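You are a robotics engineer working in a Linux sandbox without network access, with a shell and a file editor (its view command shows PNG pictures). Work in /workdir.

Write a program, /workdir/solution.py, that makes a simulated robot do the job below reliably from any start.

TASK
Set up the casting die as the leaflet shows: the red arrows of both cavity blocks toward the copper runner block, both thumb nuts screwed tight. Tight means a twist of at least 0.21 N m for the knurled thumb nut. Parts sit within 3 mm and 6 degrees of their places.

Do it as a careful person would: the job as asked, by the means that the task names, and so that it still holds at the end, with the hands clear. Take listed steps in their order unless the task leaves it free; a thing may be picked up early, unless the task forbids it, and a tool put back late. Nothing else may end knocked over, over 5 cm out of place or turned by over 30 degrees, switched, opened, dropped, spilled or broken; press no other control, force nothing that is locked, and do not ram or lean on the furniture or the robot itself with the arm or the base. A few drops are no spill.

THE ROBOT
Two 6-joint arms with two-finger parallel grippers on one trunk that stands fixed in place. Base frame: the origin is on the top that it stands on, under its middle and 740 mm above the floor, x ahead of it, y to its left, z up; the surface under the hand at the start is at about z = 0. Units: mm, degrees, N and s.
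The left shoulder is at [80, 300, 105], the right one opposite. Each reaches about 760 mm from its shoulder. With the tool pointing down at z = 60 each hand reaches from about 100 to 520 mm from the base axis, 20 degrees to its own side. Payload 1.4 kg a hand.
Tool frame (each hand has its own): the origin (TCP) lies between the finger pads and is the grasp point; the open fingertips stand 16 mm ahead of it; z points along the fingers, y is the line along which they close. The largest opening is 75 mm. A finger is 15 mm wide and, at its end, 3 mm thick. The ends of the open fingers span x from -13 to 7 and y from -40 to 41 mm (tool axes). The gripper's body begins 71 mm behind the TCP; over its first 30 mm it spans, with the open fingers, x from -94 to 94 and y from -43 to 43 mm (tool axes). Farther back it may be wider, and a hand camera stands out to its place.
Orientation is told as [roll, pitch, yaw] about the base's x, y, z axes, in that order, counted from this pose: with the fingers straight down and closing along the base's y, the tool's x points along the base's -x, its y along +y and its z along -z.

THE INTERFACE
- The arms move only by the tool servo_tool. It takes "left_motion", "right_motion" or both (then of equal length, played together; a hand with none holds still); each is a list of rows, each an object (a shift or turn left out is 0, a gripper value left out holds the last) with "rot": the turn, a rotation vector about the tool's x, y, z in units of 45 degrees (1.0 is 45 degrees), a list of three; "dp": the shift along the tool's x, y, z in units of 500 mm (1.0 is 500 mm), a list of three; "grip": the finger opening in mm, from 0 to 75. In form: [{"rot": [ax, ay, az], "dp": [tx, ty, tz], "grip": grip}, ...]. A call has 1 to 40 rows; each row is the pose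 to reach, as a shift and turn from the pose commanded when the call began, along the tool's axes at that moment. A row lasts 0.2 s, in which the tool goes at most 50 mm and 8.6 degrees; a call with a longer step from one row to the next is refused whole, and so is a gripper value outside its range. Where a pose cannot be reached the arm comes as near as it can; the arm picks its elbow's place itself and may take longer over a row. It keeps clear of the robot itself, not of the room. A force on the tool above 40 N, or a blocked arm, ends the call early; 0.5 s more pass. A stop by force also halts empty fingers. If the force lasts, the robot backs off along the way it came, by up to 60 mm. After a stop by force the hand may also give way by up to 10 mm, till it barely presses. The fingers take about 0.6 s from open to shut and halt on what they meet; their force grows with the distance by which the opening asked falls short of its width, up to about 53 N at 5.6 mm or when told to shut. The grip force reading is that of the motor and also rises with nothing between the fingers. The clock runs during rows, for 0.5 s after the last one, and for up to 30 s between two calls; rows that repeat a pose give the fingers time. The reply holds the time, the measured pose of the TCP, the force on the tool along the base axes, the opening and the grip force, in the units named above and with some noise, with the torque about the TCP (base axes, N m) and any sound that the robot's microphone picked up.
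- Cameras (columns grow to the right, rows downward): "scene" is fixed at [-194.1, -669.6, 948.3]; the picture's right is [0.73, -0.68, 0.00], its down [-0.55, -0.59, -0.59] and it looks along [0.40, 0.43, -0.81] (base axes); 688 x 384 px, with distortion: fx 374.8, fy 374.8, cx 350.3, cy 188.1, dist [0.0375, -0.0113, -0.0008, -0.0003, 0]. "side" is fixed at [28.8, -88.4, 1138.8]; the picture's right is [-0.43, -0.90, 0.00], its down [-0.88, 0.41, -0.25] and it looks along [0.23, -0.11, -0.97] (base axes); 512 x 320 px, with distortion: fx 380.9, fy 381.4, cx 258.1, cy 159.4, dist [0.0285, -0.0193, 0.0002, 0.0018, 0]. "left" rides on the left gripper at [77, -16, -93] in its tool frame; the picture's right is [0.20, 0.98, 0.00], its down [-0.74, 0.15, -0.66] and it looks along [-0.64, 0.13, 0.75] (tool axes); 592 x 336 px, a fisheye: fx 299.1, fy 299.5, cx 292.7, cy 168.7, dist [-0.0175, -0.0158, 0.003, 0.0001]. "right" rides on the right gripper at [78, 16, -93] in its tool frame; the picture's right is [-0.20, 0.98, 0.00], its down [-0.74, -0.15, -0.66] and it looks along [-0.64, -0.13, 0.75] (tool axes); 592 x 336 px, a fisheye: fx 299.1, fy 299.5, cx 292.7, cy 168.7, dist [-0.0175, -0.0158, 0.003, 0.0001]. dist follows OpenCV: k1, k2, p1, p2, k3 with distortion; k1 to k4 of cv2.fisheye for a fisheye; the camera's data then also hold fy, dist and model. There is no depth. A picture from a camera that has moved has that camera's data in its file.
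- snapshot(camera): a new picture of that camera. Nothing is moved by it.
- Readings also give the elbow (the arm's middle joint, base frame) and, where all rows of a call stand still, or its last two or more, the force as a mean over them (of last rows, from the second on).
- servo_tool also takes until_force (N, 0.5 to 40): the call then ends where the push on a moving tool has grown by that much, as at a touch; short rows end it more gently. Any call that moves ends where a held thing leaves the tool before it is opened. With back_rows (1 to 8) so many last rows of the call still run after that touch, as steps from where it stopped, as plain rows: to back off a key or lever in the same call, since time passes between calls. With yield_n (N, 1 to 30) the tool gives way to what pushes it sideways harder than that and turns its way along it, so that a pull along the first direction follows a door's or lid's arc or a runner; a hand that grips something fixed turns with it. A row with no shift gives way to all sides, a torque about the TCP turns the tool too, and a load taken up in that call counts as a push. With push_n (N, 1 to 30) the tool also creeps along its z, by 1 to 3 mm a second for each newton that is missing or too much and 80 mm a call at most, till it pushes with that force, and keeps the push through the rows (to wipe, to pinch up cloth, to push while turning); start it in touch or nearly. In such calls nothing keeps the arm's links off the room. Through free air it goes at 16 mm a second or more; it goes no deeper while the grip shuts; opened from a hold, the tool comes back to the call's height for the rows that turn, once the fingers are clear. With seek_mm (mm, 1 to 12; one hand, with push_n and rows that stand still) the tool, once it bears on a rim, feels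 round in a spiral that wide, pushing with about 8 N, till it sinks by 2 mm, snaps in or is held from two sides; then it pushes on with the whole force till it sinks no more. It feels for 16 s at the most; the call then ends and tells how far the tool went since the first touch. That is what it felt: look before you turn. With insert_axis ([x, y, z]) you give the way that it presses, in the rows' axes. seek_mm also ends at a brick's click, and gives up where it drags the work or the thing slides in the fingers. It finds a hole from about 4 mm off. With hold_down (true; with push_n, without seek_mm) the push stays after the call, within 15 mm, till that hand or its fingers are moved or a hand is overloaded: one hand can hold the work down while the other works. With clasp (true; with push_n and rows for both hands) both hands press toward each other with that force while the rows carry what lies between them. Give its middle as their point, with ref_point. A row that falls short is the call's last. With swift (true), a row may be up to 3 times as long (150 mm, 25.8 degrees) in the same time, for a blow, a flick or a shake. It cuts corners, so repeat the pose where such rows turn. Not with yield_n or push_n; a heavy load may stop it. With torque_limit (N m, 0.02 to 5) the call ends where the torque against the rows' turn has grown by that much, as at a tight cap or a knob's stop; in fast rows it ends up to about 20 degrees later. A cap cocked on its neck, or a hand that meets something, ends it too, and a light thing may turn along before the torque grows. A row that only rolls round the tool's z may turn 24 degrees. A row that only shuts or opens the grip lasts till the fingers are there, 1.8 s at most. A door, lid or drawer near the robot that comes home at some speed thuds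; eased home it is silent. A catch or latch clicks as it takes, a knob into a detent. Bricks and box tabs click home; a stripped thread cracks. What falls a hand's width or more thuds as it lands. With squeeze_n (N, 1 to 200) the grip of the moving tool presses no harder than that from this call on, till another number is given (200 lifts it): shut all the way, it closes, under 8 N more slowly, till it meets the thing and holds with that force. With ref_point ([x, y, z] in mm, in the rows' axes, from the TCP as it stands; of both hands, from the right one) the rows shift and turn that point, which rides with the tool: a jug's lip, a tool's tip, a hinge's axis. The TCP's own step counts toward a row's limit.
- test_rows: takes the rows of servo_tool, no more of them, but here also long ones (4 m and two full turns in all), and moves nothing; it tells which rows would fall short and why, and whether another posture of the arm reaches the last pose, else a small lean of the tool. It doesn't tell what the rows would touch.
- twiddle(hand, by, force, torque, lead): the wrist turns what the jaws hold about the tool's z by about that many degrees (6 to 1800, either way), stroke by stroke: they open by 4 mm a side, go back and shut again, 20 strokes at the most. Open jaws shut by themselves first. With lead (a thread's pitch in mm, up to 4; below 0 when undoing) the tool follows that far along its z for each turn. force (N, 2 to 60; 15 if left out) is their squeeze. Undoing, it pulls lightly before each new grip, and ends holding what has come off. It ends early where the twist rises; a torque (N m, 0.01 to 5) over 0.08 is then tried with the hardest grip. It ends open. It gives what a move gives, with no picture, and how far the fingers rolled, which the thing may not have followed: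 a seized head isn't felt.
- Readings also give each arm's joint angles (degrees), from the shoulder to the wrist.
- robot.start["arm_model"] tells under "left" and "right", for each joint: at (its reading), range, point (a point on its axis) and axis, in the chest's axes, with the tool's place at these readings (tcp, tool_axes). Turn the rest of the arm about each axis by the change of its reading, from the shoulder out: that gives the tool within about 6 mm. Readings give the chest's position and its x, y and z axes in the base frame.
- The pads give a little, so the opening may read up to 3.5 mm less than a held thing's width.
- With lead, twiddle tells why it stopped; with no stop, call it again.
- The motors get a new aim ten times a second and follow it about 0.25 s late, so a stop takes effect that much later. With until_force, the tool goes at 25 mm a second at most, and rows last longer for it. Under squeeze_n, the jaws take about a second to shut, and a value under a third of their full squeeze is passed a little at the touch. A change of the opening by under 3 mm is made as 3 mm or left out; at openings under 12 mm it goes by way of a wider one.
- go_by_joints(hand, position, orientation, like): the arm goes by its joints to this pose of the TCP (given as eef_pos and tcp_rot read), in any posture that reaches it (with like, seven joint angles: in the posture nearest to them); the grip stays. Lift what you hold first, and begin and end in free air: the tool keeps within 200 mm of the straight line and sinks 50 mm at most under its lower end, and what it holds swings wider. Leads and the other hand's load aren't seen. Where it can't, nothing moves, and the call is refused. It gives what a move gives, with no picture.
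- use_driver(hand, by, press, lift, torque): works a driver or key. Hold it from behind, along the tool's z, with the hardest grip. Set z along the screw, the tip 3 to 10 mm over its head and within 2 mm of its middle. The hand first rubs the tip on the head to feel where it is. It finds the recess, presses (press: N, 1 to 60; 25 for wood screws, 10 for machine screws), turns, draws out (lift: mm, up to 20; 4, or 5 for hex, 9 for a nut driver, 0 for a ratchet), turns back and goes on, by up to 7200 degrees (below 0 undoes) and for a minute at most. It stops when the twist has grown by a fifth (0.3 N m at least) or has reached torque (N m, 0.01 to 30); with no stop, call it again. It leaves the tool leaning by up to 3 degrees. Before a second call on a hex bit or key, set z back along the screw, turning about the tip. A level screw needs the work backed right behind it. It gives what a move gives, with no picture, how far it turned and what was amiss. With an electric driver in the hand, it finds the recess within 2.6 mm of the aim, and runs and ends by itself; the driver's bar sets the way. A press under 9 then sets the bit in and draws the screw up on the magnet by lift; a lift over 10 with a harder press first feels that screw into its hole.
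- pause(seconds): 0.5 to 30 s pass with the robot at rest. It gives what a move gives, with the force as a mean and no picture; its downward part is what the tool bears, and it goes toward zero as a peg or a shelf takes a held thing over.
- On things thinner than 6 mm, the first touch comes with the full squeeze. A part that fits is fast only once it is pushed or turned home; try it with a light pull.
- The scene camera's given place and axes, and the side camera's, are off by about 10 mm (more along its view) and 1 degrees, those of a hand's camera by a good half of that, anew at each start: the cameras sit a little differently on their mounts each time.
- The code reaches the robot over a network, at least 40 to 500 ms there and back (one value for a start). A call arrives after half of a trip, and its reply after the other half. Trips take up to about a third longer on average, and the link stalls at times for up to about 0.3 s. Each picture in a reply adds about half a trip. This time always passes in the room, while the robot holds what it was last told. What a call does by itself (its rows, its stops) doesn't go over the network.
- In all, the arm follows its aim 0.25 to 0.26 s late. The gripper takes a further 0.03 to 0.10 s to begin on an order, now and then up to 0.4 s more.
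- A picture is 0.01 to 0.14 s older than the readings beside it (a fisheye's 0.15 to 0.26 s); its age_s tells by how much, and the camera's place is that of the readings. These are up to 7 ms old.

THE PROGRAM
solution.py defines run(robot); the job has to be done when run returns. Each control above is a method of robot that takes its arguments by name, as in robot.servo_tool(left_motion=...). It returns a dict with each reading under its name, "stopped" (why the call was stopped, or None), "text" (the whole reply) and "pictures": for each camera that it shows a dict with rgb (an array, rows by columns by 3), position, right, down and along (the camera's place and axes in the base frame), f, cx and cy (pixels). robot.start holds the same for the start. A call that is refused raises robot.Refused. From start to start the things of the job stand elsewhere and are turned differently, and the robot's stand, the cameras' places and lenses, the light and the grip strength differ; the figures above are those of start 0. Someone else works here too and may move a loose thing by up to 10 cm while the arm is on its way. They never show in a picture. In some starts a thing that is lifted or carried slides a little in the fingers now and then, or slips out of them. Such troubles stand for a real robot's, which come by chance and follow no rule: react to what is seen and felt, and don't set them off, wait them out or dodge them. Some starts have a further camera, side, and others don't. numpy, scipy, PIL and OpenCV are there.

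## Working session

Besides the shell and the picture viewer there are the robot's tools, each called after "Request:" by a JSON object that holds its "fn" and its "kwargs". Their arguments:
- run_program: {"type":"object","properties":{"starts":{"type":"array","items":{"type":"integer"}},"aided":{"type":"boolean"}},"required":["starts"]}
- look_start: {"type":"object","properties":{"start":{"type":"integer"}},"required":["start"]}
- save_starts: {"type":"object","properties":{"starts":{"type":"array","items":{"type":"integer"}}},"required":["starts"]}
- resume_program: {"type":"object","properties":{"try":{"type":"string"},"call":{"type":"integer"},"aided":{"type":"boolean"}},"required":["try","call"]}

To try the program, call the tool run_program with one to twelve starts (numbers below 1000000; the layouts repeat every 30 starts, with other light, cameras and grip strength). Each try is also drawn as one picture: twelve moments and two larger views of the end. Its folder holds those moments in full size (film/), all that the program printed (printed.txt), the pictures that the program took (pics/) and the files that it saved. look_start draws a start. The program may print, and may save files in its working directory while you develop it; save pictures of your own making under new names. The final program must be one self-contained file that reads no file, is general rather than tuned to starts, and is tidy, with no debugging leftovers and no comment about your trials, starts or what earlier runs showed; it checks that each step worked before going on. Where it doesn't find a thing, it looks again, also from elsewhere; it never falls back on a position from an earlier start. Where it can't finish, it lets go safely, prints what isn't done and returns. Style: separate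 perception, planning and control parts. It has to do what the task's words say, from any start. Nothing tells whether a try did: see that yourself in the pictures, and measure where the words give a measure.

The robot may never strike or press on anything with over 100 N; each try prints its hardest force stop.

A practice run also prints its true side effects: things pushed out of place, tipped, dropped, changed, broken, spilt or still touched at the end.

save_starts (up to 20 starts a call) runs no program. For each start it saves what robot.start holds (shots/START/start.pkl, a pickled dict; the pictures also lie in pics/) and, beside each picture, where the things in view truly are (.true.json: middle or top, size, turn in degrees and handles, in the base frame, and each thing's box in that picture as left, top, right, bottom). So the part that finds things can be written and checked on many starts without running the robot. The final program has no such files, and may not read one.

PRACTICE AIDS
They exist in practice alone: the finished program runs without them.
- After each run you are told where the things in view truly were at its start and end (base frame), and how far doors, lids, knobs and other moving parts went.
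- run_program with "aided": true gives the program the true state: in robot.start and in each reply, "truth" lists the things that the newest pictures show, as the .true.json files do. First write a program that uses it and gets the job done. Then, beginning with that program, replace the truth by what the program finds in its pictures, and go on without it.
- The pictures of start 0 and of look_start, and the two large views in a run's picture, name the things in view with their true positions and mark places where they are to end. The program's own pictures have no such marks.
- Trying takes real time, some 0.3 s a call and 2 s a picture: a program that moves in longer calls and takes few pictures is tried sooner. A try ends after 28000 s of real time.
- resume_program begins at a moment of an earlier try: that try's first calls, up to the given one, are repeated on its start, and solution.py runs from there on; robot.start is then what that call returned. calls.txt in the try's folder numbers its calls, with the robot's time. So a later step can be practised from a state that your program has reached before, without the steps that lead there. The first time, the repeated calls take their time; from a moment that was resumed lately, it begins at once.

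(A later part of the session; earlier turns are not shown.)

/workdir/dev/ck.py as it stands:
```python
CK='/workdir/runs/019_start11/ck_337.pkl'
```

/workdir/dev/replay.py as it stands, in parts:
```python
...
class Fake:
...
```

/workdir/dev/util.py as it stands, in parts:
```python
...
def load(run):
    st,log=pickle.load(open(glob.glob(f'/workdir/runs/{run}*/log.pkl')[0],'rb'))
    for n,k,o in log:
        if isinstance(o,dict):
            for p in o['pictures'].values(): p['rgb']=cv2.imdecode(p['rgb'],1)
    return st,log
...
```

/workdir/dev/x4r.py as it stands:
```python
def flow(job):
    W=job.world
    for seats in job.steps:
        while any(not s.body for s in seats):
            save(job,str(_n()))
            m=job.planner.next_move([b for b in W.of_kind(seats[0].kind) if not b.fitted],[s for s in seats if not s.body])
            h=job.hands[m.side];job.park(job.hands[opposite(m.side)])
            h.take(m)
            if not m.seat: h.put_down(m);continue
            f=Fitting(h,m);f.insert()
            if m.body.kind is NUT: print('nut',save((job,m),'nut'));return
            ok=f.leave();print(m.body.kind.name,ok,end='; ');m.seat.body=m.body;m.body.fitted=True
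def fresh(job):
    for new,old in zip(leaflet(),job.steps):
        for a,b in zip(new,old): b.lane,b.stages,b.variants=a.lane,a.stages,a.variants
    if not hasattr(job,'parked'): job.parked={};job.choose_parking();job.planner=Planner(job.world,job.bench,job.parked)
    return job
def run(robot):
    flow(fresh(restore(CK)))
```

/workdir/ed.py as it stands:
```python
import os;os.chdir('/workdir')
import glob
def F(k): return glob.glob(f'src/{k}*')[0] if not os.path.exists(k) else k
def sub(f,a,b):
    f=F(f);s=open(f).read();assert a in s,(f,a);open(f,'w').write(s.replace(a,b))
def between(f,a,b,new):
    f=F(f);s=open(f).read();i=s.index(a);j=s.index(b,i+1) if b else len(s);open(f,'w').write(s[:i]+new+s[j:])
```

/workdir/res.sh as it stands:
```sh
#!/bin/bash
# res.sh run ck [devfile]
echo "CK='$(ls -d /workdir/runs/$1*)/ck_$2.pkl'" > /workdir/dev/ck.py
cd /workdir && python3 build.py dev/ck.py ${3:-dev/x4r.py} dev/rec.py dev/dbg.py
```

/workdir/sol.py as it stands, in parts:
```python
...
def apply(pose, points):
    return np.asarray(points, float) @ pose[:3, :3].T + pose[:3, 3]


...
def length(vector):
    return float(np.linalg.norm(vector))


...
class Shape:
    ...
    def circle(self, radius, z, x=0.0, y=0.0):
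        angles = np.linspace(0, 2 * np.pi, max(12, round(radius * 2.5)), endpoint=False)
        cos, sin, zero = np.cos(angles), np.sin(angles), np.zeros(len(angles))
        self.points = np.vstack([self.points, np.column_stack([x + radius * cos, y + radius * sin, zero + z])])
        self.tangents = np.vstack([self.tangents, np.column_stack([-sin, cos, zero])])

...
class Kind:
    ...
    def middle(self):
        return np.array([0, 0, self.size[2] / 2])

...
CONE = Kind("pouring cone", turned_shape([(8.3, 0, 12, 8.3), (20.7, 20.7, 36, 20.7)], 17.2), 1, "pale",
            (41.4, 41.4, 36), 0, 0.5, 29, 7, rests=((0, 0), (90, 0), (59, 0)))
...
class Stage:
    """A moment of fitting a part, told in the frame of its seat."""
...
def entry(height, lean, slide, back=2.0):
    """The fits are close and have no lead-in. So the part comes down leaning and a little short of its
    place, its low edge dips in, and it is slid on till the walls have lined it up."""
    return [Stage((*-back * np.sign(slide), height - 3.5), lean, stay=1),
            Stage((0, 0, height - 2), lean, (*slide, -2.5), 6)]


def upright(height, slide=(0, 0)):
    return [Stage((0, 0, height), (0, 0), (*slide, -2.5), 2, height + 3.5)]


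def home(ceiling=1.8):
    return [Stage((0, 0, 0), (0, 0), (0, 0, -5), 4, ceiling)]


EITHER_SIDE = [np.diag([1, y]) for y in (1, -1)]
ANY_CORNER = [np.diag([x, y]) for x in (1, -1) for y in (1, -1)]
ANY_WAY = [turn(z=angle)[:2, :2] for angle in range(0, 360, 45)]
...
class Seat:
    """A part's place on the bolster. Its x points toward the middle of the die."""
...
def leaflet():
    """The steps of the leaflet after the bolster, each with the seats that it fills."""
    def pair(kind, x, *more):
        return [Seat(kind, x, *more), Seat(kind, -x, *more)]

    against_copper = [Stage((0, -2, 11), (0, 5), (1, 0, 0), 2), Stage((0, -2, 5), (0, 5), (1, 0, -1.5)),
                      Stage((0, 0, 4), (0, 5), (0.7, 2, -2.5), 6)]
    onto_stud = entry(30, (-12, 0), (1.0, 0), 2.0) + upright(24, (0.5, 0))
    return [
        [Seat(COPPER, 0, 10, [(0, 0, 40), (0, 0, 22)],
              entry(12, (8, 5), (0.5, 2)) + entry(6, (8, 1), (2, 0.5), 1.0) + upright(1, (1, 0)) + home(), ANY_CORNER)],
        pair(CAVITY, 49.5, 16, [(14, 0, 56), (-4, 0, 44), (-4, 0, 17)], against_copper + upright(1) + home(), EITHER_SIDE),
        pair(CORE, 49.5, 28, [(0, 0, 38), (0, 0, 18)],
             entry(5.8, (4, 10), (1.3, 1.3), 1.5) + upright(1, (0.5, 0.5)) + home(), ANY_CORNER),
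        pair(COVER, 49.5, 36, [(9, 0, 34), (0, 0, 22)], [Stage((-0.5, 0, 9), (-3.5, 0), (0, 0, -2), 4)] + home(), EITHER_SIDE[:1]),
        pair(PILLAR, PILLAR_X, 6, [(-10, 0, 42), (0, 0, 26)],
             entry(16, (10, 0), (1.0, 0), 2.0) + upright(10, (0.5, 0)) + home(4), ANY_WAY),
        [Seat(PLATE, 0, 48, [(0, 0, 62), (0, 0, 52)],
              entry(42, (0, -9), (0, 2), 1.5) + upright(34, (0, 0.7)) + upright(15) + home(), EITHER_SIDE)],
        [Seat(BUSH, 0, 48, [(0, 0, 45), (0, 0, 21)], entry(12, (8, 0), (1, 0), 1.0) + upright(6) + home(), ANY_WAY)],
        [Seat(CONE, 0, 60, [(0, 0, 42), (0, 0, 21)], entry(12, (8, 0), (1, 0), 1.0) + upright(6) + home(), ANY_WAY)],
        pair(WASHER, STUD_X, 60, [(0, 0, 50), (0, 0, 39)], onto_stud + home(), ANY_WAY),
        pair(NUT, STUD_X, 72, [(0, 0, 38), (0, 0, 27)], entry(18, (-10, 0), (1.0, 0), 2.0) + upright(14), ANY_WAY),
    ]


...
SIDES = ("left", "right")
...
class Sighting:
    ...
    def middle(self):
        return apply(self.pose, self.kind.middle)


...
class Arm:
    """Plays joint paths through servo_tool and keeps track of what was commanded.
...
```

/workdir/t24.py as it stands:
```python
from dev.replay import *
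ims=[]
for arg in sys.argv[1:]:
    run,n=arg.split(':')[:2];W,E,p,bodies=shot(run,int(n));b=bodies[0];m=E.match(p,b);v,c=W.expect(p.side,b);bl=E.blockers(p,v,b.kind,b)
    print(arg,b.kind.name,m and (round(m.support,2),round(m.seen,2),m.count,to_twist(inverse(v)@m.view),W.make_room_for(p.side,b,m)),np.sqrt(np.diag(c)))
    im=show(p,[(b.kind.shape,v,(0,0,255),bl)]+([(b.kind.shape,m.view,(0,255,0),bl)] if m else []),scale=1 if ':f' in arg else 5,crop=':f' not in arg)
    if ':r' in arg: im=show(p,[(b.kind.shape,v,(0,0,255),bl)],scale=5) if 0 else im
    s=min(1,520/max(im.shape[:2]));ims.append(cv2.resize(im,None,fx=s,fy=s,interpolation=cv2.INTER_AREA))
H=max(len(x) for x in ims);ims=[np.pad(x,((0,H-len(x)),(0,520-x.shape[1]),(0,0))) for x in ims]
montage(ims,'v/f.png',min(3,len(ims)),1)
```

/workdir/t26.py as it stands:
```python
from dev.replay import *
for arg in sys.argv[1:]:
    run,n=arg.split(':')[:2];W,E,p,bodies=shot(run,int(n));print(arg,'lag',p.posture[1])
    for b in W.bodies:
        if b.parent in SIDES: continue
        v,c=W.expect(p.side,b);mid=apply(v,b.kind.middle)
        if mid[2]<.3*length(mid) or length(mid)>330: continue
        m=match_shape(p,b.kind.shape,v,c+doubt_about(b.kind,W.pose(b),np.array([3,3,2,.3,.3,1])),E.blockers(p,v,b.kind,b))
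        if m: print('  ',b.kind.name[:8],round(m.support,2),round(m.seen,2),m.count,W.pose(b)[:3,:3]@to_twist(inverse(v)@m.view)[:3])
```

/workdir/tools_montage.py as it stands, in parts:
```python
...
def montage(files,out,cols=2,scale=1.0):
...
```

```bash
cd /workdir && ls v | tr '\n' ' '; python3 t24.py 020:400 020:423 020:429 020:439 020:444 020:444:f; cat shots/0/pics/000_scene.true.json | head -c 1500
```

```text
Tb.pkl a.png a.txt b.png b.txt bol.pkl f.png fing.pkl p1.txt p2.txt state.pkl state2.pkl state3.pkl 020:400 sprue bush (np.float64(0.6), 1.0, 87, array([-0.22, -0.18, -0.07,  0.02,  0.02, -0.01]), True) [0.52 0.3  0.43 0.2  0.16 6.2 ]
020:423 sprue bush (np.float64(0.74), 0.8, 67, array([-0.44,  1.  , -0.25,  0.05, -0.  , -0.03]), True) [0.54 0.54 0.37 0.32 0.33 0.51]
020:429 pouring cone (np.float64(0.75), 1.0, 119, array([ 0.11,  0.18, -0.13,  0.04, -0.02,  0.  ]), True) [0.26 0.38 0.29 0.15 0.14 6.19]
020:439 pouring cone (np.float64(0.81), 0.73, 87, array([-0.01,  0.01, -0.09,  0.03, -0.  , -0.  ]), True) [0.32 0.41 0.35 0.72 0.56 0.72]
020:444 pouring cone (np.float64(0.81), 0.73, 87, array([ 0.01,  0.01, -0.01,  0.01, -0.01,  0.  ]), True) [0.31 0.36 0.28 0.62 0.54 0.72]
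020:444:f pouring cone (np.float64(0.81), 0.73, 87, array([ 0.01,  0.01, -0.01,  0.01, -0.01,  0.  ]), True) [0.31 0.36 0.28 0.62 0.54 0.72]
{"time_s": 0.0, "things": [{"name": "copper runner block", "centre": [453.0, 148.0, 19.0], "size": [28.0, 50.0, 38.0], "yaw": -128.0, "tilt": 0, "foot_top_z": [0.0, 38.0], "box": [324, 100, 338, 113]}, {"name": "cavity block", "centre": [116.0, 35.0, 10.0], "size": [70.0, 50.0, 20.0], "yaw": -134.0, "tilt": 0, "foot_top_z": [0.0, 20.0], "box": [264, 165, 284, 186]}, {"name": "slot core", "centre": [176.0, -165.0, 10.0], "size": [37.0, 15.0, 19.0], "yaw": 108.0, "tilt": 0, "foot_top_z": [0.0, 19.0], "box": [323, 198, 334, 208]}, {"name": "cover block", "centre": [289.0, 75.0, 6.0], "size": [69.0, 50.0, 12.0], "yaw": -130.0, "tilt": 0, "foot_top_z": [0.0, 12.0], "box": [301, 133, 317, 151]}, {"name": "thick washer", "centre": [132.0, 109.0, 6.0], "size": [18.0, 18.0, 12.0], "yaw": -5.0, "tilt": 0, "foot_top_z": [0.0, 12.0], "box": [261, 157, 269, 164]}, {"name": "cavity block", "centre": [335.0, -363.0, 10.0], "size": [70.0, 50.0, 20.0], "yaw": -98.0, "tilt": 0, "foot_top_z": [0.0, 20.0], "box": [400, 200, 429, 229]}, {"name": "slot core", "centre": [179.0, -675.0, 10.0], "size": [37.0, 15.0, 19.0], "yaw": 140.0, "tilt": 0, "foot_top_z": [0.0, 19.0], "box": [458, 328, 477, 337]}, {"name": "cover block", "centre": [181.0, -315.0, 6.0], "size": [69.0, 50.0, 12.0], "yaw": -87.0, "tilt": 0, "foot_top_z": [0.0, 12.0], "box": [353, 222, 380, 250]}, {"name": "thick washer", "centre": [227.0, -579.0, 6.0], "size": [18.0, 18.0, 12.0], "yaw": 31.0, "tilt": 0, "foot_top_z": [0.0, 12.0], "
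```

View /workdir/v/f.png

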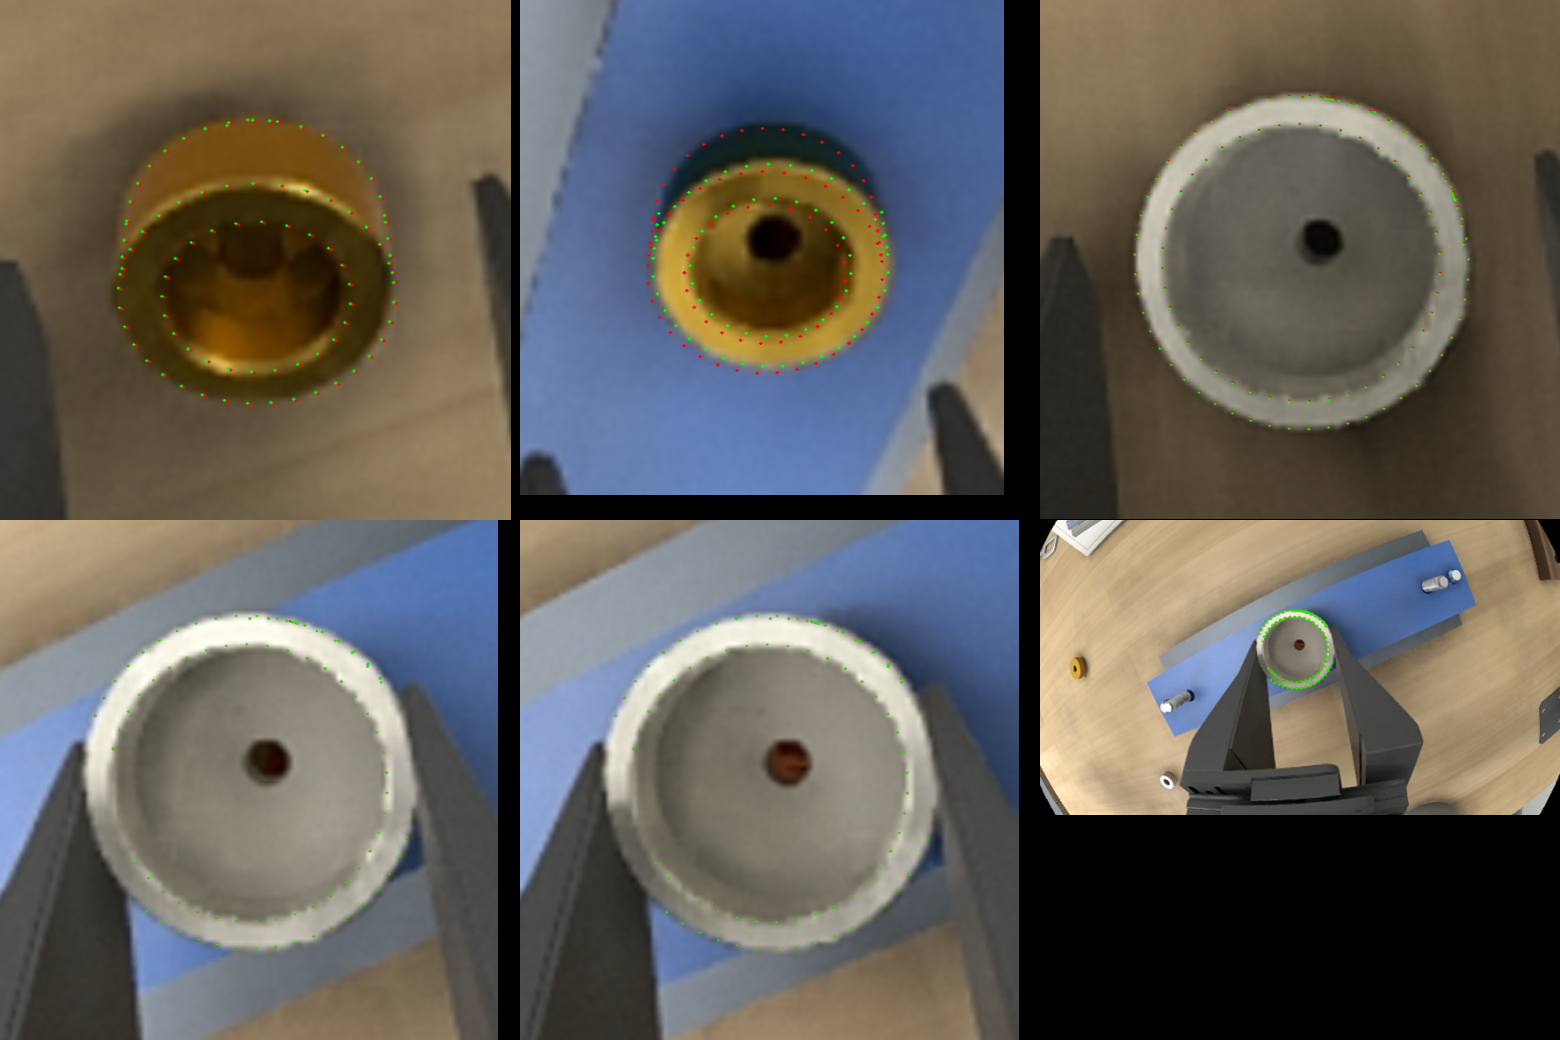

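```bash
cd /workdir && cat > t29.py <<'E'
from dev.replay import *
# side views of the cone and bush in survey pictures
ims=[]
for run in sys.argv[1:]:
  try: r=Fake(run)
  except Exception as e: continue
  for i,(n,k,o) in enumerate(r.log):
    if n=='snapshot':
        for c,p in o['pictures'].items():
            im=cv2.imdecode(p['rgb'],1)[...,::-1];ims.append(im)
print(len(ims));montage([cv2.resize(x,None,fx=.5,fy=.5,interpolation=cv2.INTER_AREA) for x in ims[:26]],'v/f.png',5,1)
E
ls runs; ls pics | head -30
```

```text
002_start1
004_start1
005_start1
006_start1
007_start1
007_start12
007_start7
008_start1
008_start7
009_start0
009_start10
009_start12
009_start18
009_start23
009_start7
010_start7
011_start11
012_start11
013_start11
014_start11
015_start11
016_start11
017_start11
018_start11
019_start11
020_start11
```

View /workdir/runs/020_start11/film.png

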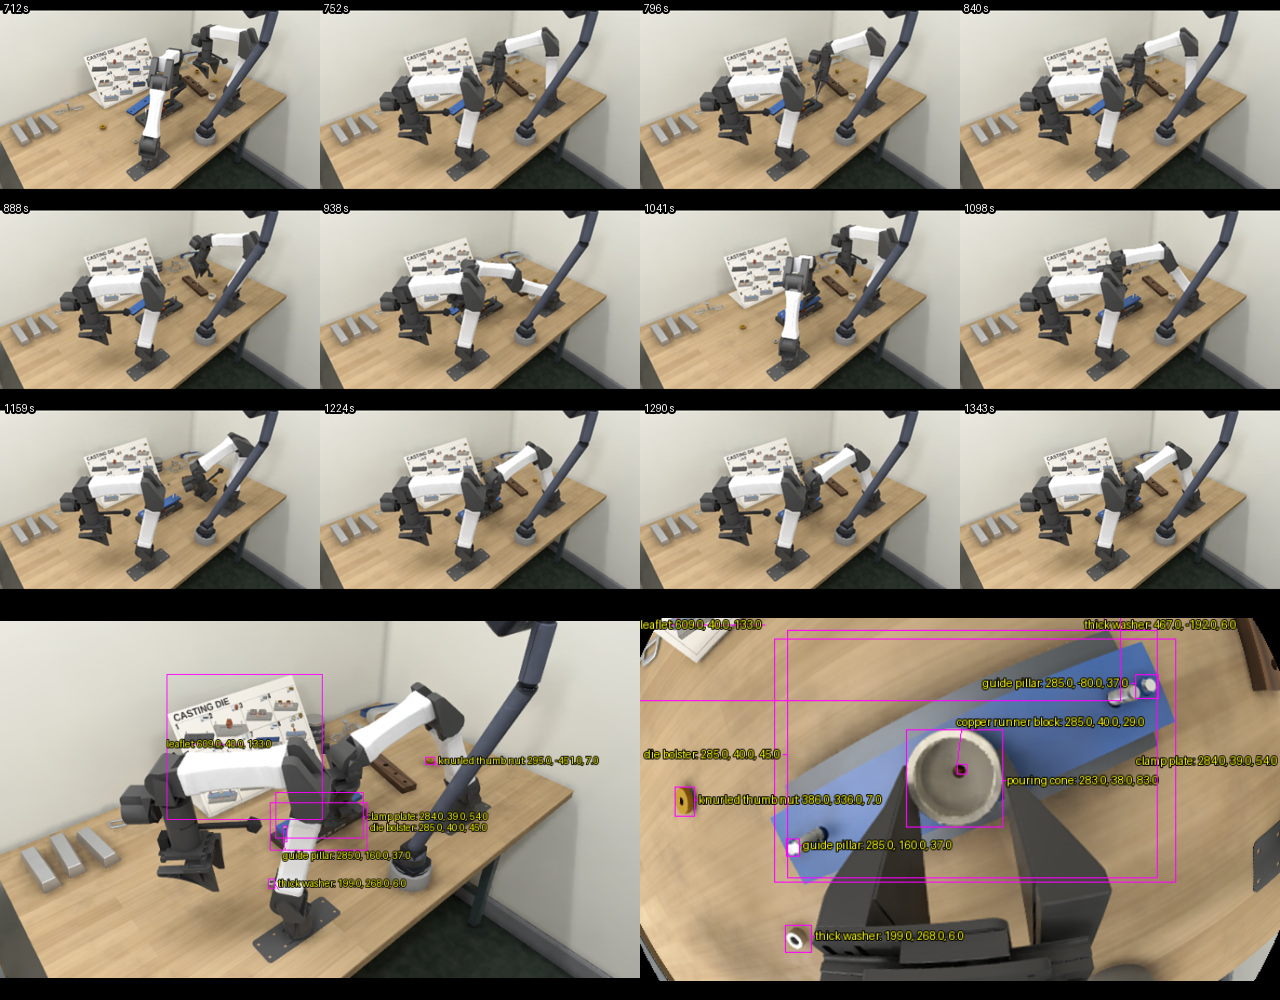

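```bash
cd /workdir && cat > t29.py <<'E'
from dev.replay import *
ims=[]
for s in (1,6,11,17,21,22,15,8):
  st=pickle.load(open(f'shots/{s}/start.pkl','rb'));p=st['pictures']['scene'];R=np.array([p['right'],p['down'],p['along']]);c=np.array(p['position'])
  def pr(x):
    q=(np.array(x,float)-c)@R.T;u=q[...,:2]/q[...,2:];r2=(u*u).sum(-1,keepdims=True);return u*(1+p['dist'][0]*r2+p['dist'][1]*r2*r2)*p['f']+[p['cx'],p['cy']]
  class Rb: start=st
  best=None
  for side in SIDES:
    T=Arm(Rb,side).reading;d=length(T[:3,3]-c)
    if best is None or d<best[0]: best=(d,T)
  T=best[1];k=3;im=cv2.resize(p['rgb'][...,::-1],None,fx=k,fy=k,interpolation=cv2.INTER_CUBIC)
  for x in range(-100,201,50):
    for z in range(0,-251,-50): cv2.circle(im,tuple(((pr(apply(T,[x,0,z]))+.5)*k).astype(int).tolist()),2+(x==0),(0,255,0) if x>=0 else (0,0,255),-1)
  u=(pr(apply(T,[40,0,-110]))*k).astype(int);im=np.pad(im,((300,300),(300,300),(0,0)))[u[1]+300-190:u[1]+300+190,u[0]+300-200:u[0]+300+200].copy()
  if im.shape[:2]==(380,400): ims.append(im)
montage(ims,'v/f.png',4,1)
E
python3 t29.py
```

```text
(no output)
```

View /workdir/v/f.png

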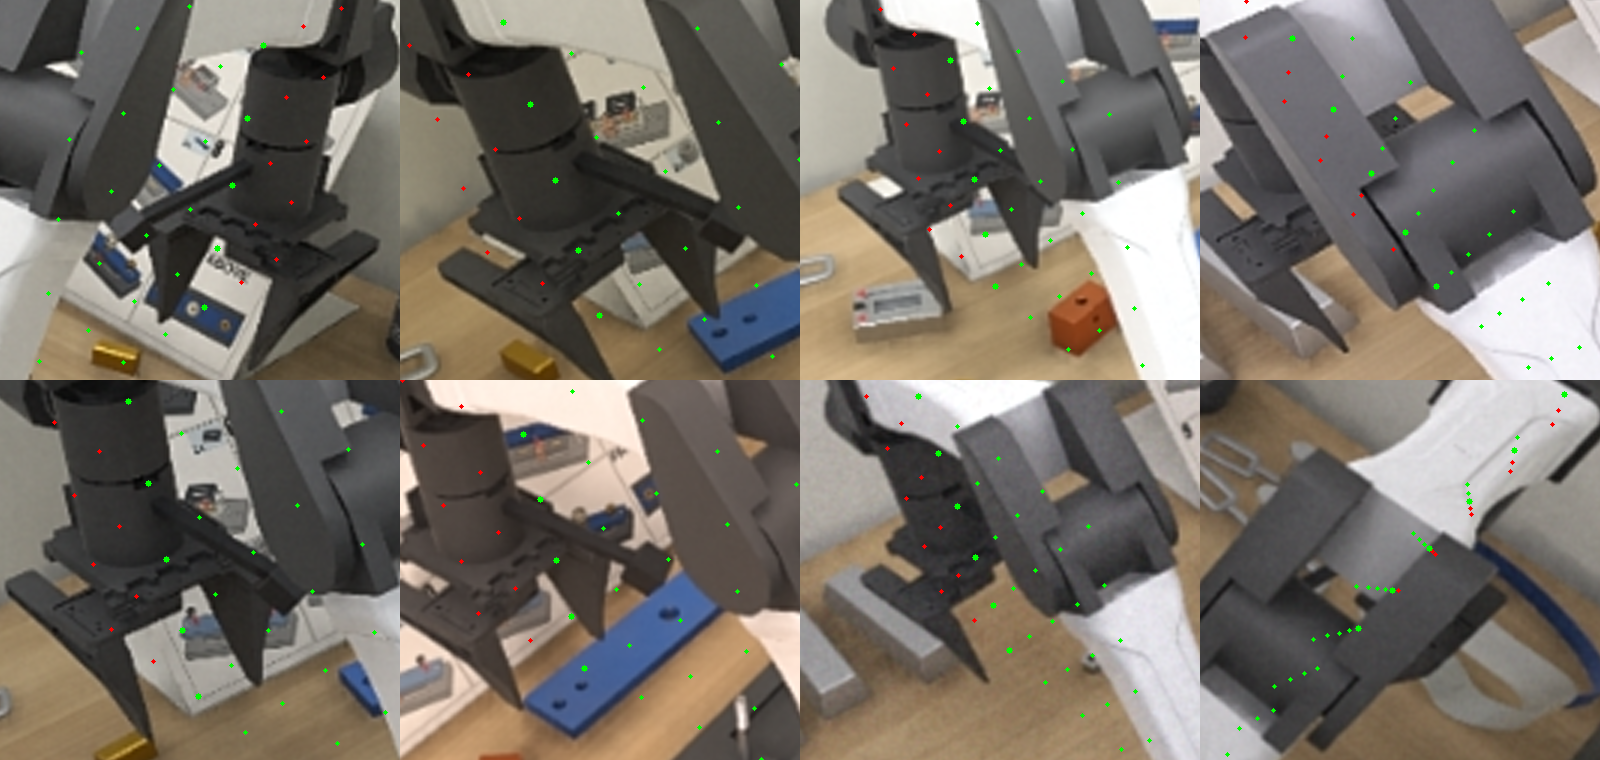

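```bash
cd /workdir && python3 - <<'E'
from ed import *
sub('26','''[(0, 0, 45), (0, 0, 21)], entry(12, (8, 0), (1, 0), 1.0) + upright(6) + home(), ANY_WAY)],
        [Seat(CONE, 0, 60, [(0, 0, 42), (0, 0, 21)], entry(12, (8, 0), (1, 0), 1.0) + upright(6) + home(), ANY_WAY)],''',
'''[(0, 0, 45), (0, 0, 21)], entry(12, (8, 0), (0.7, 0), 1.0) + upright(5) + centred(), ANY_WAY)],
        [Seat(CONE, 0, 64.5, [(0, 0, 38), (0, 0, 17)], entry(7.5, (6, 0), (0.7, 0), 1.0) + upright(1) + centred(), ANY_WAY)],''')
sub('26','onto_stud + home()','onto_stud + centred()')
sub('26','''EITHER_SIDE = ''','''def centred():
    """The end of a loose fit, where nothing but the hand keeps the part in the middle."""
    return home(np.inf) + [Stage((0, 0, 0), (0, 0), (0, 0, -0.7), 4, 3)]


EITHER_SIDE = ''')
E
./res.sh 020 423
```

```text
(no output)
```

Request:
{"fn": "resume_program", "kwargs": {"try": "020_start11", "call": 423}}

```text
start 11: the program ran to its end; ended at 1338 s after 75 calls; force stops 0; side effects: sd sprue is still touched; picture: runs/021_start11/film.png
truly, at the start (base frame, mm): copper runner block middle [394.0, 216.0, 19.0], turned -165.0 degrees; cavity block middle [513.0, 321.0, 10.0], turned 63.0 degrees; slot core middle [213.0, 81.0, 10.0], turned 76.0 degrees; cover block middle [298.0, 317.0, 6.0], turned -167.0 degrees; thick washer middle [199.0, 268.0, 6.0], turned -87.0 degrees; cavity block middle [142.0, -114.0, 10.0], turned 67.0 degrees; slot core middle [410.0, -153.0, 10.0], turned 27.0 degrees; cover block middle [134.0, 30.0, 6.0], turned -8.0 degrees; thick washer middle [467.0, -192.0, 6.0], turned 60.0 degrees; guide pillar middle [257.0, -279.0, 35.0], turned -104.0 degrees; guide pillar middle [306.0, -291.0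, 35.0], turned -104.0 degrees; clamp plate middle [415.0, 38.0, 6.0], turned -79.0 degrees; sprue bush middle [444.0, -438.0, 12.0], turned -47.0 degrees; pouring cone middle [176.0, -270.0, 18.0], turned 146.0 degrees; knurled thumb nut middle [386.0, 336.0, 7.0], turned 93.0 degrees; knurled thumb nut middle [295.0, -451.0, 7.0], turned -10.0 degrees
truly, at the end (base frame, mm): copper runner block middle [285.0, 40.0, 29.0], turned -90.0 degrees; cavity block middle [285.0, 89.0, 26.0], turned -90.0 degrees; slot core middle [284.0, -9.0, 38.0], turned 90.0 degrees; cover block middle [284.0, 90.0, 42.0], turned 90.0 degrees; thick washer middle [199.0, 268.0, 6.0], turned -87.0 degrees; cavity block middle [285.0, -9.0, 26.0], turned 90.0 degrees; slot core middle [284.0, 89.0, 38.0], turned 90.0 degrees; cover block middle [284.0, -9.0, 42.0], turned -90.0 degrees; thick washer middle [467.0, -192.0, 6.0], turned 60.0 degrees; guide pillar middle [285.0, -80.0, 37.0], turned -144.0 degrees; guide pillar middle [285.0, 160.0, 37.0], turned 3.0 degrees; clamp plate middle [284.0, 39.0, 54.0], turned -90.0 degrees; sprue bush middle [284.0, 39.0, 60.0], turned 82.0 degrees; pouring cone middle [284.0, 39.0, 83.0], turned -139.0 degrees; knurled thumb nut middle [386.0, 336.0, 7.0], turned 93.0 degrees; knurled thumb nut middle [295.0, -451.0, 7.0], turned -10.0 degrees
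Traceback (most recent call last):
  File "solution.py", line 2076, in run
    try: _run(r)
         ~~~~^^^
  File "solution.py", line 2031, in run
    flow(fresh(restore(CK)))
    ~~~~^^^^^^^^^^^^^^^^^^^^
  File "solution.py", line 2022, in flow
    f=Fitting(h,m);f.insert()
                   ~~~~~~~~^^
  File "solution.py", line 1926, in insert
    raise Trouble(f"the {self.body.kind.name} doesn't go in")
<run_path>.Trouble: the pouring cone doesn't go in
cpu 7 calls 498
```

```bash
cd /workdir && cat runs/021*/trace.txt | cut -c1-100 | sed 's/gap//' | head -40; grep -n "fresh" -A4 dev/x4r.py | head -12
```

```text
423 TAKE pouring cone right pitch 30 cost 8.6 seat [156.6 -273.0 -0.0]
  425 look 2 / 2 0.78/1.00    61.8 w 0.0
  427 look 2 / 2 0.73/1.00    61.8 w 0.0
  429 look 2 / 2 0.78/1.00    61.8 w 0.0
  433 look 3 / 3 0.77/0.73 0.63/0.29  [2.2 -2.0 40.5 0.6 -1.2 -0.6]  40.3 w 0.5
  437 look 3 / 3 0.80/0.73 0.62/0.28  [-0.3 -2.5 20.6 -4.4 3.4 -0.3]  40.3 w 0.6
  439 look 3 / 3 0.80/0.73 0.64/0.28  [-0.9 -1.3 16.5 -4.4 4.4 0.1]  40.3 w 0.6
    440 stage [-0.0 -1.4 11.7 -4.8 3.6 -0.1] [0.4 -0.1 1.7]
    441 stage [0.6 2.2 4.6 -3.5 4.0 0.2] [0.9 -3.4 1.3]
    442 stage [0.0 1.3 3.4 -0.3 -0.2 0.2] [-2.2 0.1 3.2]
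    443 stage [0.1 2.1 2.5 0.1 -0.4 0.4] [-1.0 -2.8 3.3]
    444 stage [-0.0 0.8 3.9 -0.3 -0.2 0.3] [0.2 -1.0 0.5]
  445 look 4 / 4 0.79/0.73 0.62/0.28  [-0.1 0.5 4.3 -0.5 -0.1 0.4]  40.3 w 0.6
  attempt False [4.2 4.2]
  448 look 4 / 4 0.79/0.73 0.64/0.28  [-0.8 -1.8 15.5 -5.7 0.3 -0.1]  40.3 w 0.6
    449 stage [0.1 -2.0 11.0 -6.3 -0.5 0.3] [-0.3 -0.6 1.5]
    450 stage [0.7 -0.3 10.1 -6.4 -0.4 0.3] [0.4 0.1 2.1]
    451 stage [-0.0 1.8 3.6 -0.4 -0.2 0.4] [-1.1 -1.6 1.0]
    452 stage [0.7 2.7 2.5 -0.1 -0.3 0.2] [-1.1 -0.9 4.9]
    453 stage [-0.0 0.8 4.2 -0.5 0.0 0.2] [-0.2 2.6 1.1]
  454 look 4 / 4 0.80/0.73 0.64/0.28  [-0.1 0.8 4.5 -0.6 0.1 0.3]  40.3 w 0.6
  attempt False [0.0 6.0]
  457 look 4 / 4 0.77/0.73 0.64/0.29  [1.1 -1.3 14.6 -4.2 -4.1 -0.2]  40.3 w 0.7
    458 stage [1.5 -2.6 11.6 -4.7 -5.1 0.1] [-0.2 -2.8 1.1]
    459 stage [1.7 -0.8 10.5 -4.7 -4.9 0.3] [-0.6 -0.6 2.1]
    460 stage [-0.4 1.6 3.5 -0.5 -0.0 -0.3] [-1.2 -0.5 1.4]
    461 stage [-0.0 2.3 2.8 -0.0 -0.3 0.3] [-1.5 -2.1 3.5]
    462 stage [-0.5 0.5 4.3 -0.5 -0.1 0.1] [-1.5 0.9 0.6]
  463 look 4 / 4 0.80/0.73 0.62/0.28  [-0.4 0.8 4.5 -0.5 0.0 0.3]  40.3 w 0.7
  attempt False [-4.2 4.2]
  466 look 4 / 4 0.74/0.73 0.64/0.28  [0.9 -0.5 16.2 -0.3 -5.6 -0.0]  40.3 w 0.6
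    467 stage [0.3 0.5 5.7 -0.1 -5.8 0.5] [0.3 0.8 0.0]
    468 stage [-0.6 1.2 4.7 0.2 -5.8 0.3] [0.6 -0.8 0.0]
    469 stage [-0.3 1.3 3.8 0.2 -0.5 -0.4] [-0.6 -0.3 1.8]
    470 stage [-0.1 1.8 2.9 0.1 -0.5 0.0] [0.0 -3.4 2.5]
    471 stage [-0.3 0.2 4.1 -0.3 -0.2 -0.0] [-0.7 0.7 0.2]
  472 look 4 / 4 0.79/0.73 0.65/0.28  [-0.4 0.2 4.4 -0.4 -0.1 0.1]  40.3 w 0.6
  attempt False [-6.0 0.0]
  475 look 3 / 3 0.80/0.73 0.60/0.28  [-1.2 -2.0 21.2 -4.3 3.5 -0.1]  40.3 w 0.6
  477 look 3 / 3 0.79/0.73 0.62/0.28  [0.7 -0.4 19.9 -4.5 3.8 0.1]  40.3 w 0.6
13:def fresh(job):
14-    for new,old in zip(leaflet(),job.steps):
15-        for a,b in zip(new,old): b.lane,b.stages,b.variants=a.lane,a.stages,a.variants
16-    if not hasattr(job,'parked'): job.parked={};job.choose_parking();job.planner=Planner(job.world,job.bench,job.parked)
17-    return job
--
19:    flow(fresh(restore(CK)))
```

```bash
cd /workdir && python3 - <<'E'
from ed import *
sub('26','CONE, 0, 64.5, [(0, 0, 38), (0, 0, 17)], entry(7.5,','CONE, 0, 65, [(0, 0, 38), (0, 0, 17)], entry(7,')
sub('dev/x4r.py','b.lane,b.stages,b.variants=a.lane,a.stages,a.variants','b.lane,b.stages,b.variants,b.z=a.lane,a.stages,a.variants,a.z')
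E
./res.sh 020 423
```

```text
(no output)
```

Request:
{"fn": "resume_program", "kwargs": {"try": "020_start11", "call": 423}}

```text
start 11: the program ran to its end; ended at 1213 s after 27 calls; force stops 0; side effects: none; picture: runs/022_start11/film.png
truly, at the start (base frame, mm): copper runner block middle [394.0, 216.0, 19.0], turned -165.0 degrees; cavity block middle [513.0, 321.0, 10.0], turned 63.0 degrees; slot core middle [213.0, 81.0, 10.0], turned 76.0 degrees; cover block middle [298.0, 317.0, 6.0], turned -167.0 degrees; thick washer middle [199.0, 268.0, 6.0], turned -87.0 degrees; cavity block middle [142.0, -114.0, 10.0], turned 67.0 degrees; slot core middle [410.0, -153.0, 10.0], turned 27.0 degrees; cover block middle [134.0, 30.0, 6.0], turned -8.0 degrees; thick washer middle [467.0, -192.0, 6.0], turned 60.0 degrees; guide pillar middle [257.0, -279.0, 35.0], turned -104.0 degrees; guide pillar middle [306.0, -291.0, 35.0], turned -104.0 degrees; clamp plate middle [415.0, 38.0, 6.0], turned -79.0 degrees; sprue bush middle [444.0, -438.0, 12.0], turned -47.0 degrees; pouring cone middle [176.0, -270.0, 18.0], turned 146.0 degrees; knurled thumb nut middle [386.0, 336.0, 7.0], turned 93.0 degrees; knurled thumb nut middle [295.0, -451.0, 7.0], turned -10.0 degrees
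truly, at the end (base frame, mm): copper runner block middle [285.0, 40.0, 29.0], turned -90.0 degrees; cavity block middle [285.0, 89.0, 26.0], turned -90.0 degrees; cover block middle [284.0, 90.0, 42.0], turned 90.0 degrees; thick washer middle [199.0, 268.0, 6.0], turned -87.0 degrees; cavity block middle [285.0, -9.0, 26.0], turned 90.0 degrees; cover block middle [284.0, -9.0, 42.0], turned -90.0 degrees; thick washer middle [467.0, -192.0, 6.0], turned 60.0 degrees; guide pillar middle [285.0, -80.0, 37.0], turned -143.0 degrees; guide pillar middle [285.0, 160.0, 37.0], turned 3.0 degrees; clamp plate middle [284.0, 39.0, 54.0], turned -90.0 degrees; sprue bush middle [285.0, 38.0, 60.0], turned 86.0 degrees; pouring cone middle [285.0, 38.0, 82.0], turned 10.0 degrees; knurled thumb nut middle [386.0, 336.0, 7.0], turned 93.0 degrees; knurled thumb nut middle [295.0, -451.0, 7.0], turned -10.0 degrees; wooden pin stand middle [341.0, -300.0, 11.0], turned -103.0 degrees; die bolster middle [285.0, 40.0, 45.0], turned -90.0 degrees
pouring cone True; Traceback (most recent call last):
  File "solution.py", line 2076, in run
    try: _run(r)
         ~~~~^^^
  File "solution.py", line 2031, in run
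    flow(fresh(restore(CK)))
    ~~~~^^^^^^^^^^^^^^^^^^^^
  File "solution.py", line 2020, in flow
    h.take(m)
    ~~~~~~^^^
  File "solution.py", line 2111, in _t
    _cur[0]=None;L(_n(),'TAKE',m.body.kind.name,m.side,'pitch',round(180-tilt_of(m.grasp)),'cost',round(m.cost,1),'seat' if m.seat else 'relay',_fl(s.world.pose(m.body)[:3,3]));_take(s,m)
                                                                                                                                                                                 ~~~~~^^^^^
  File "solution.py", line 1808, in take
    self.make_sure_of(body)
    ~~~~~~~~~~~~~~~~~^^^^^^
  File "solution.py", line 1754, in make_sure_of
    raise Trouble(f"the {body.kind.name} isn't where it was", body)
<run_path>.Trouble: the thick washer isn't where it was
cpu 6 calls 450
```

```bash
cd /workdir && cat runs/022*/trace.txt | cut -c1-100 | sed 's/gap//' | tail -14; python3 t24.py 022:448 022:450 022:450:f; python3 t26.py 022:450
```

```text
  427 look 2 / 2 0.72/1.00    61.8 w 0.0
  429 look 2 / 2 0.74/1.00    61.8 w 0.0
  433 look 3 / 3 0.82/0.73 0.61/0.25  [1.0 -1.3 38.3 -1.2 -0.2 0.8]  40.3 w 0.5
  437 look 3 / 3 0.82/0.73 0.61/0.23  [-0.5 -1.8 15.3 -3.9 4.2 -0.1]  40.3 w 0.6
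    438 stage [-1.7 -0.4 3.6 -4.0 4.3 -0.1] [1.0 1.1 -0.9]
    439 stage [-1.1 1.4 1.2 -4.2 4.7 0.3] [0.7 0.7 0.6]
    440 stage [-2.5 -0.4 -1.1 -0.8 0.8 -0.0] [-2.7 -0.4 0.3]
    441 stage [-2.6 0.2 -1.6 -0.2 0.5 0.0] [-0.5 -0.4 3.4]
    442 stage [-1.0 0.1 -0.5 -0.2 0.3 0.1] [-1.8 -0.2 0.2]
  443 look 3 / 3 0.83/0.73 0.64/0.22  [-1.0 0.2 -0.5 -0.2 0.3 0.1]  40.3 w 0.6
  attempt True [4.2 4.2]
  447 look 3 / 3 0.86/1.00  [-0.2 0.1 0.0 -0.0 -0.1 -0.0]  50.4 w 0.0
448 TAKE thick washer left pitch 0 cost 6.5 seat [187.5 264.0 0.0]
  450 look 0 / 1 0.43/1.00 MISS   39.0 w 0.0
022:450 lag [ 0.27  0.7  -0.61 -0.06 -0.06  0.61]
   thumb nu 0.63 0.46 37 [ 1.34 -1.18  0.16]
   thick wa 0.37 1.0 55 [-1.75  0.05  0.51]Traceback (most recent call last):
  File "/workdir/t24.py", line 4, in <module>
    run,n=arg.split(':')[:2];W,E,p,bodies=shot(run,int(n));b=bodies[0];m=E.match(p,b);v,c=W.expect(p.side,b);bl=E.blockers(p,v,b.kind,b)
                                          ~~~~^^^^^^^^^^^^
  File "/workdir/dev/replay.py", line 26, in shot
    r=Fake(run);G['_R'][0]=r;W,side,posture,gap,bodies=G['restore'](f'{r.dir}/ck_look{n}.pkl')
                                                       ~~~~~~~~~~~~^^^^^^^^^^^^^^^^^^^^^^^^^^^
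  File "sol", line 2036, in restore
FileNotFoundError: [Errno 2] No such file or directory: '/workdir/runs/022_start11/ck_look448.pkl'
```

View /workdir/v/f.png

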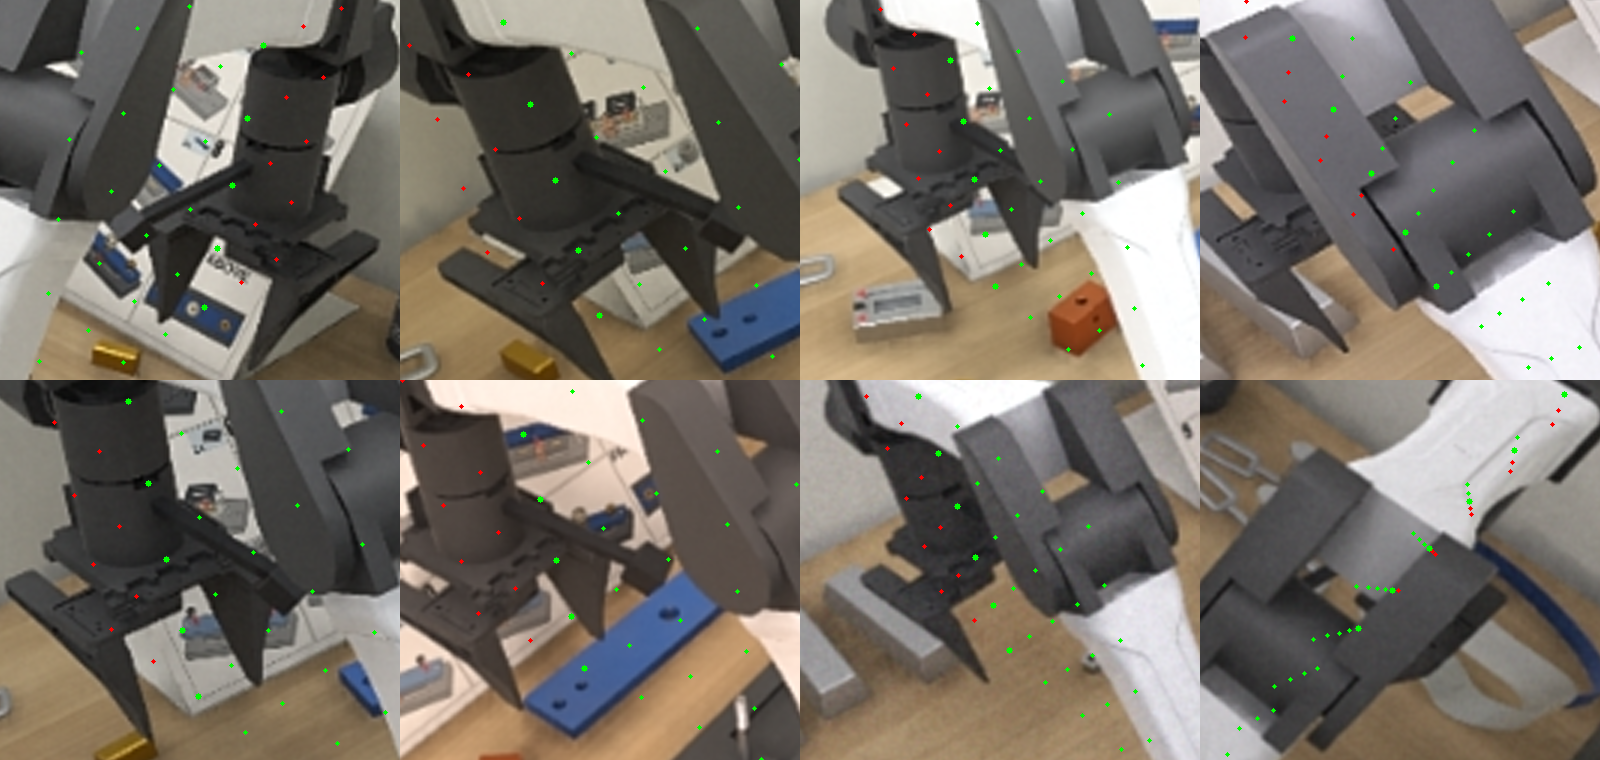

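```bash
cd /workdir && python3 t24.py 022:450 022:450:f 022:447:f
```

```text
022:450 thick washer (np.float64(0.43), 1.0, 55, array([-1.08, -0.66, -0.01, -0.01,  0.02, -0.01]), True) [1.57 1.56 0.22 0.15 0.15 6.19]
022:450:f thick washer (np.float64(0.43), 1.0, 55, array([-1.08, -0.66, -0.01, -0.01,  0.02, -0.01]), True) [1.57 1.56 0.22 0.15 0.15 6.19]
022:447:f pouring cone (np.float64(0.87), 1.0, 120, array([ 1.09,  1.3 , -0.11, -0.14, -0.02, -0.03]), True) [0.5  0.45 0.34 0.31 0.32 0.51]
```

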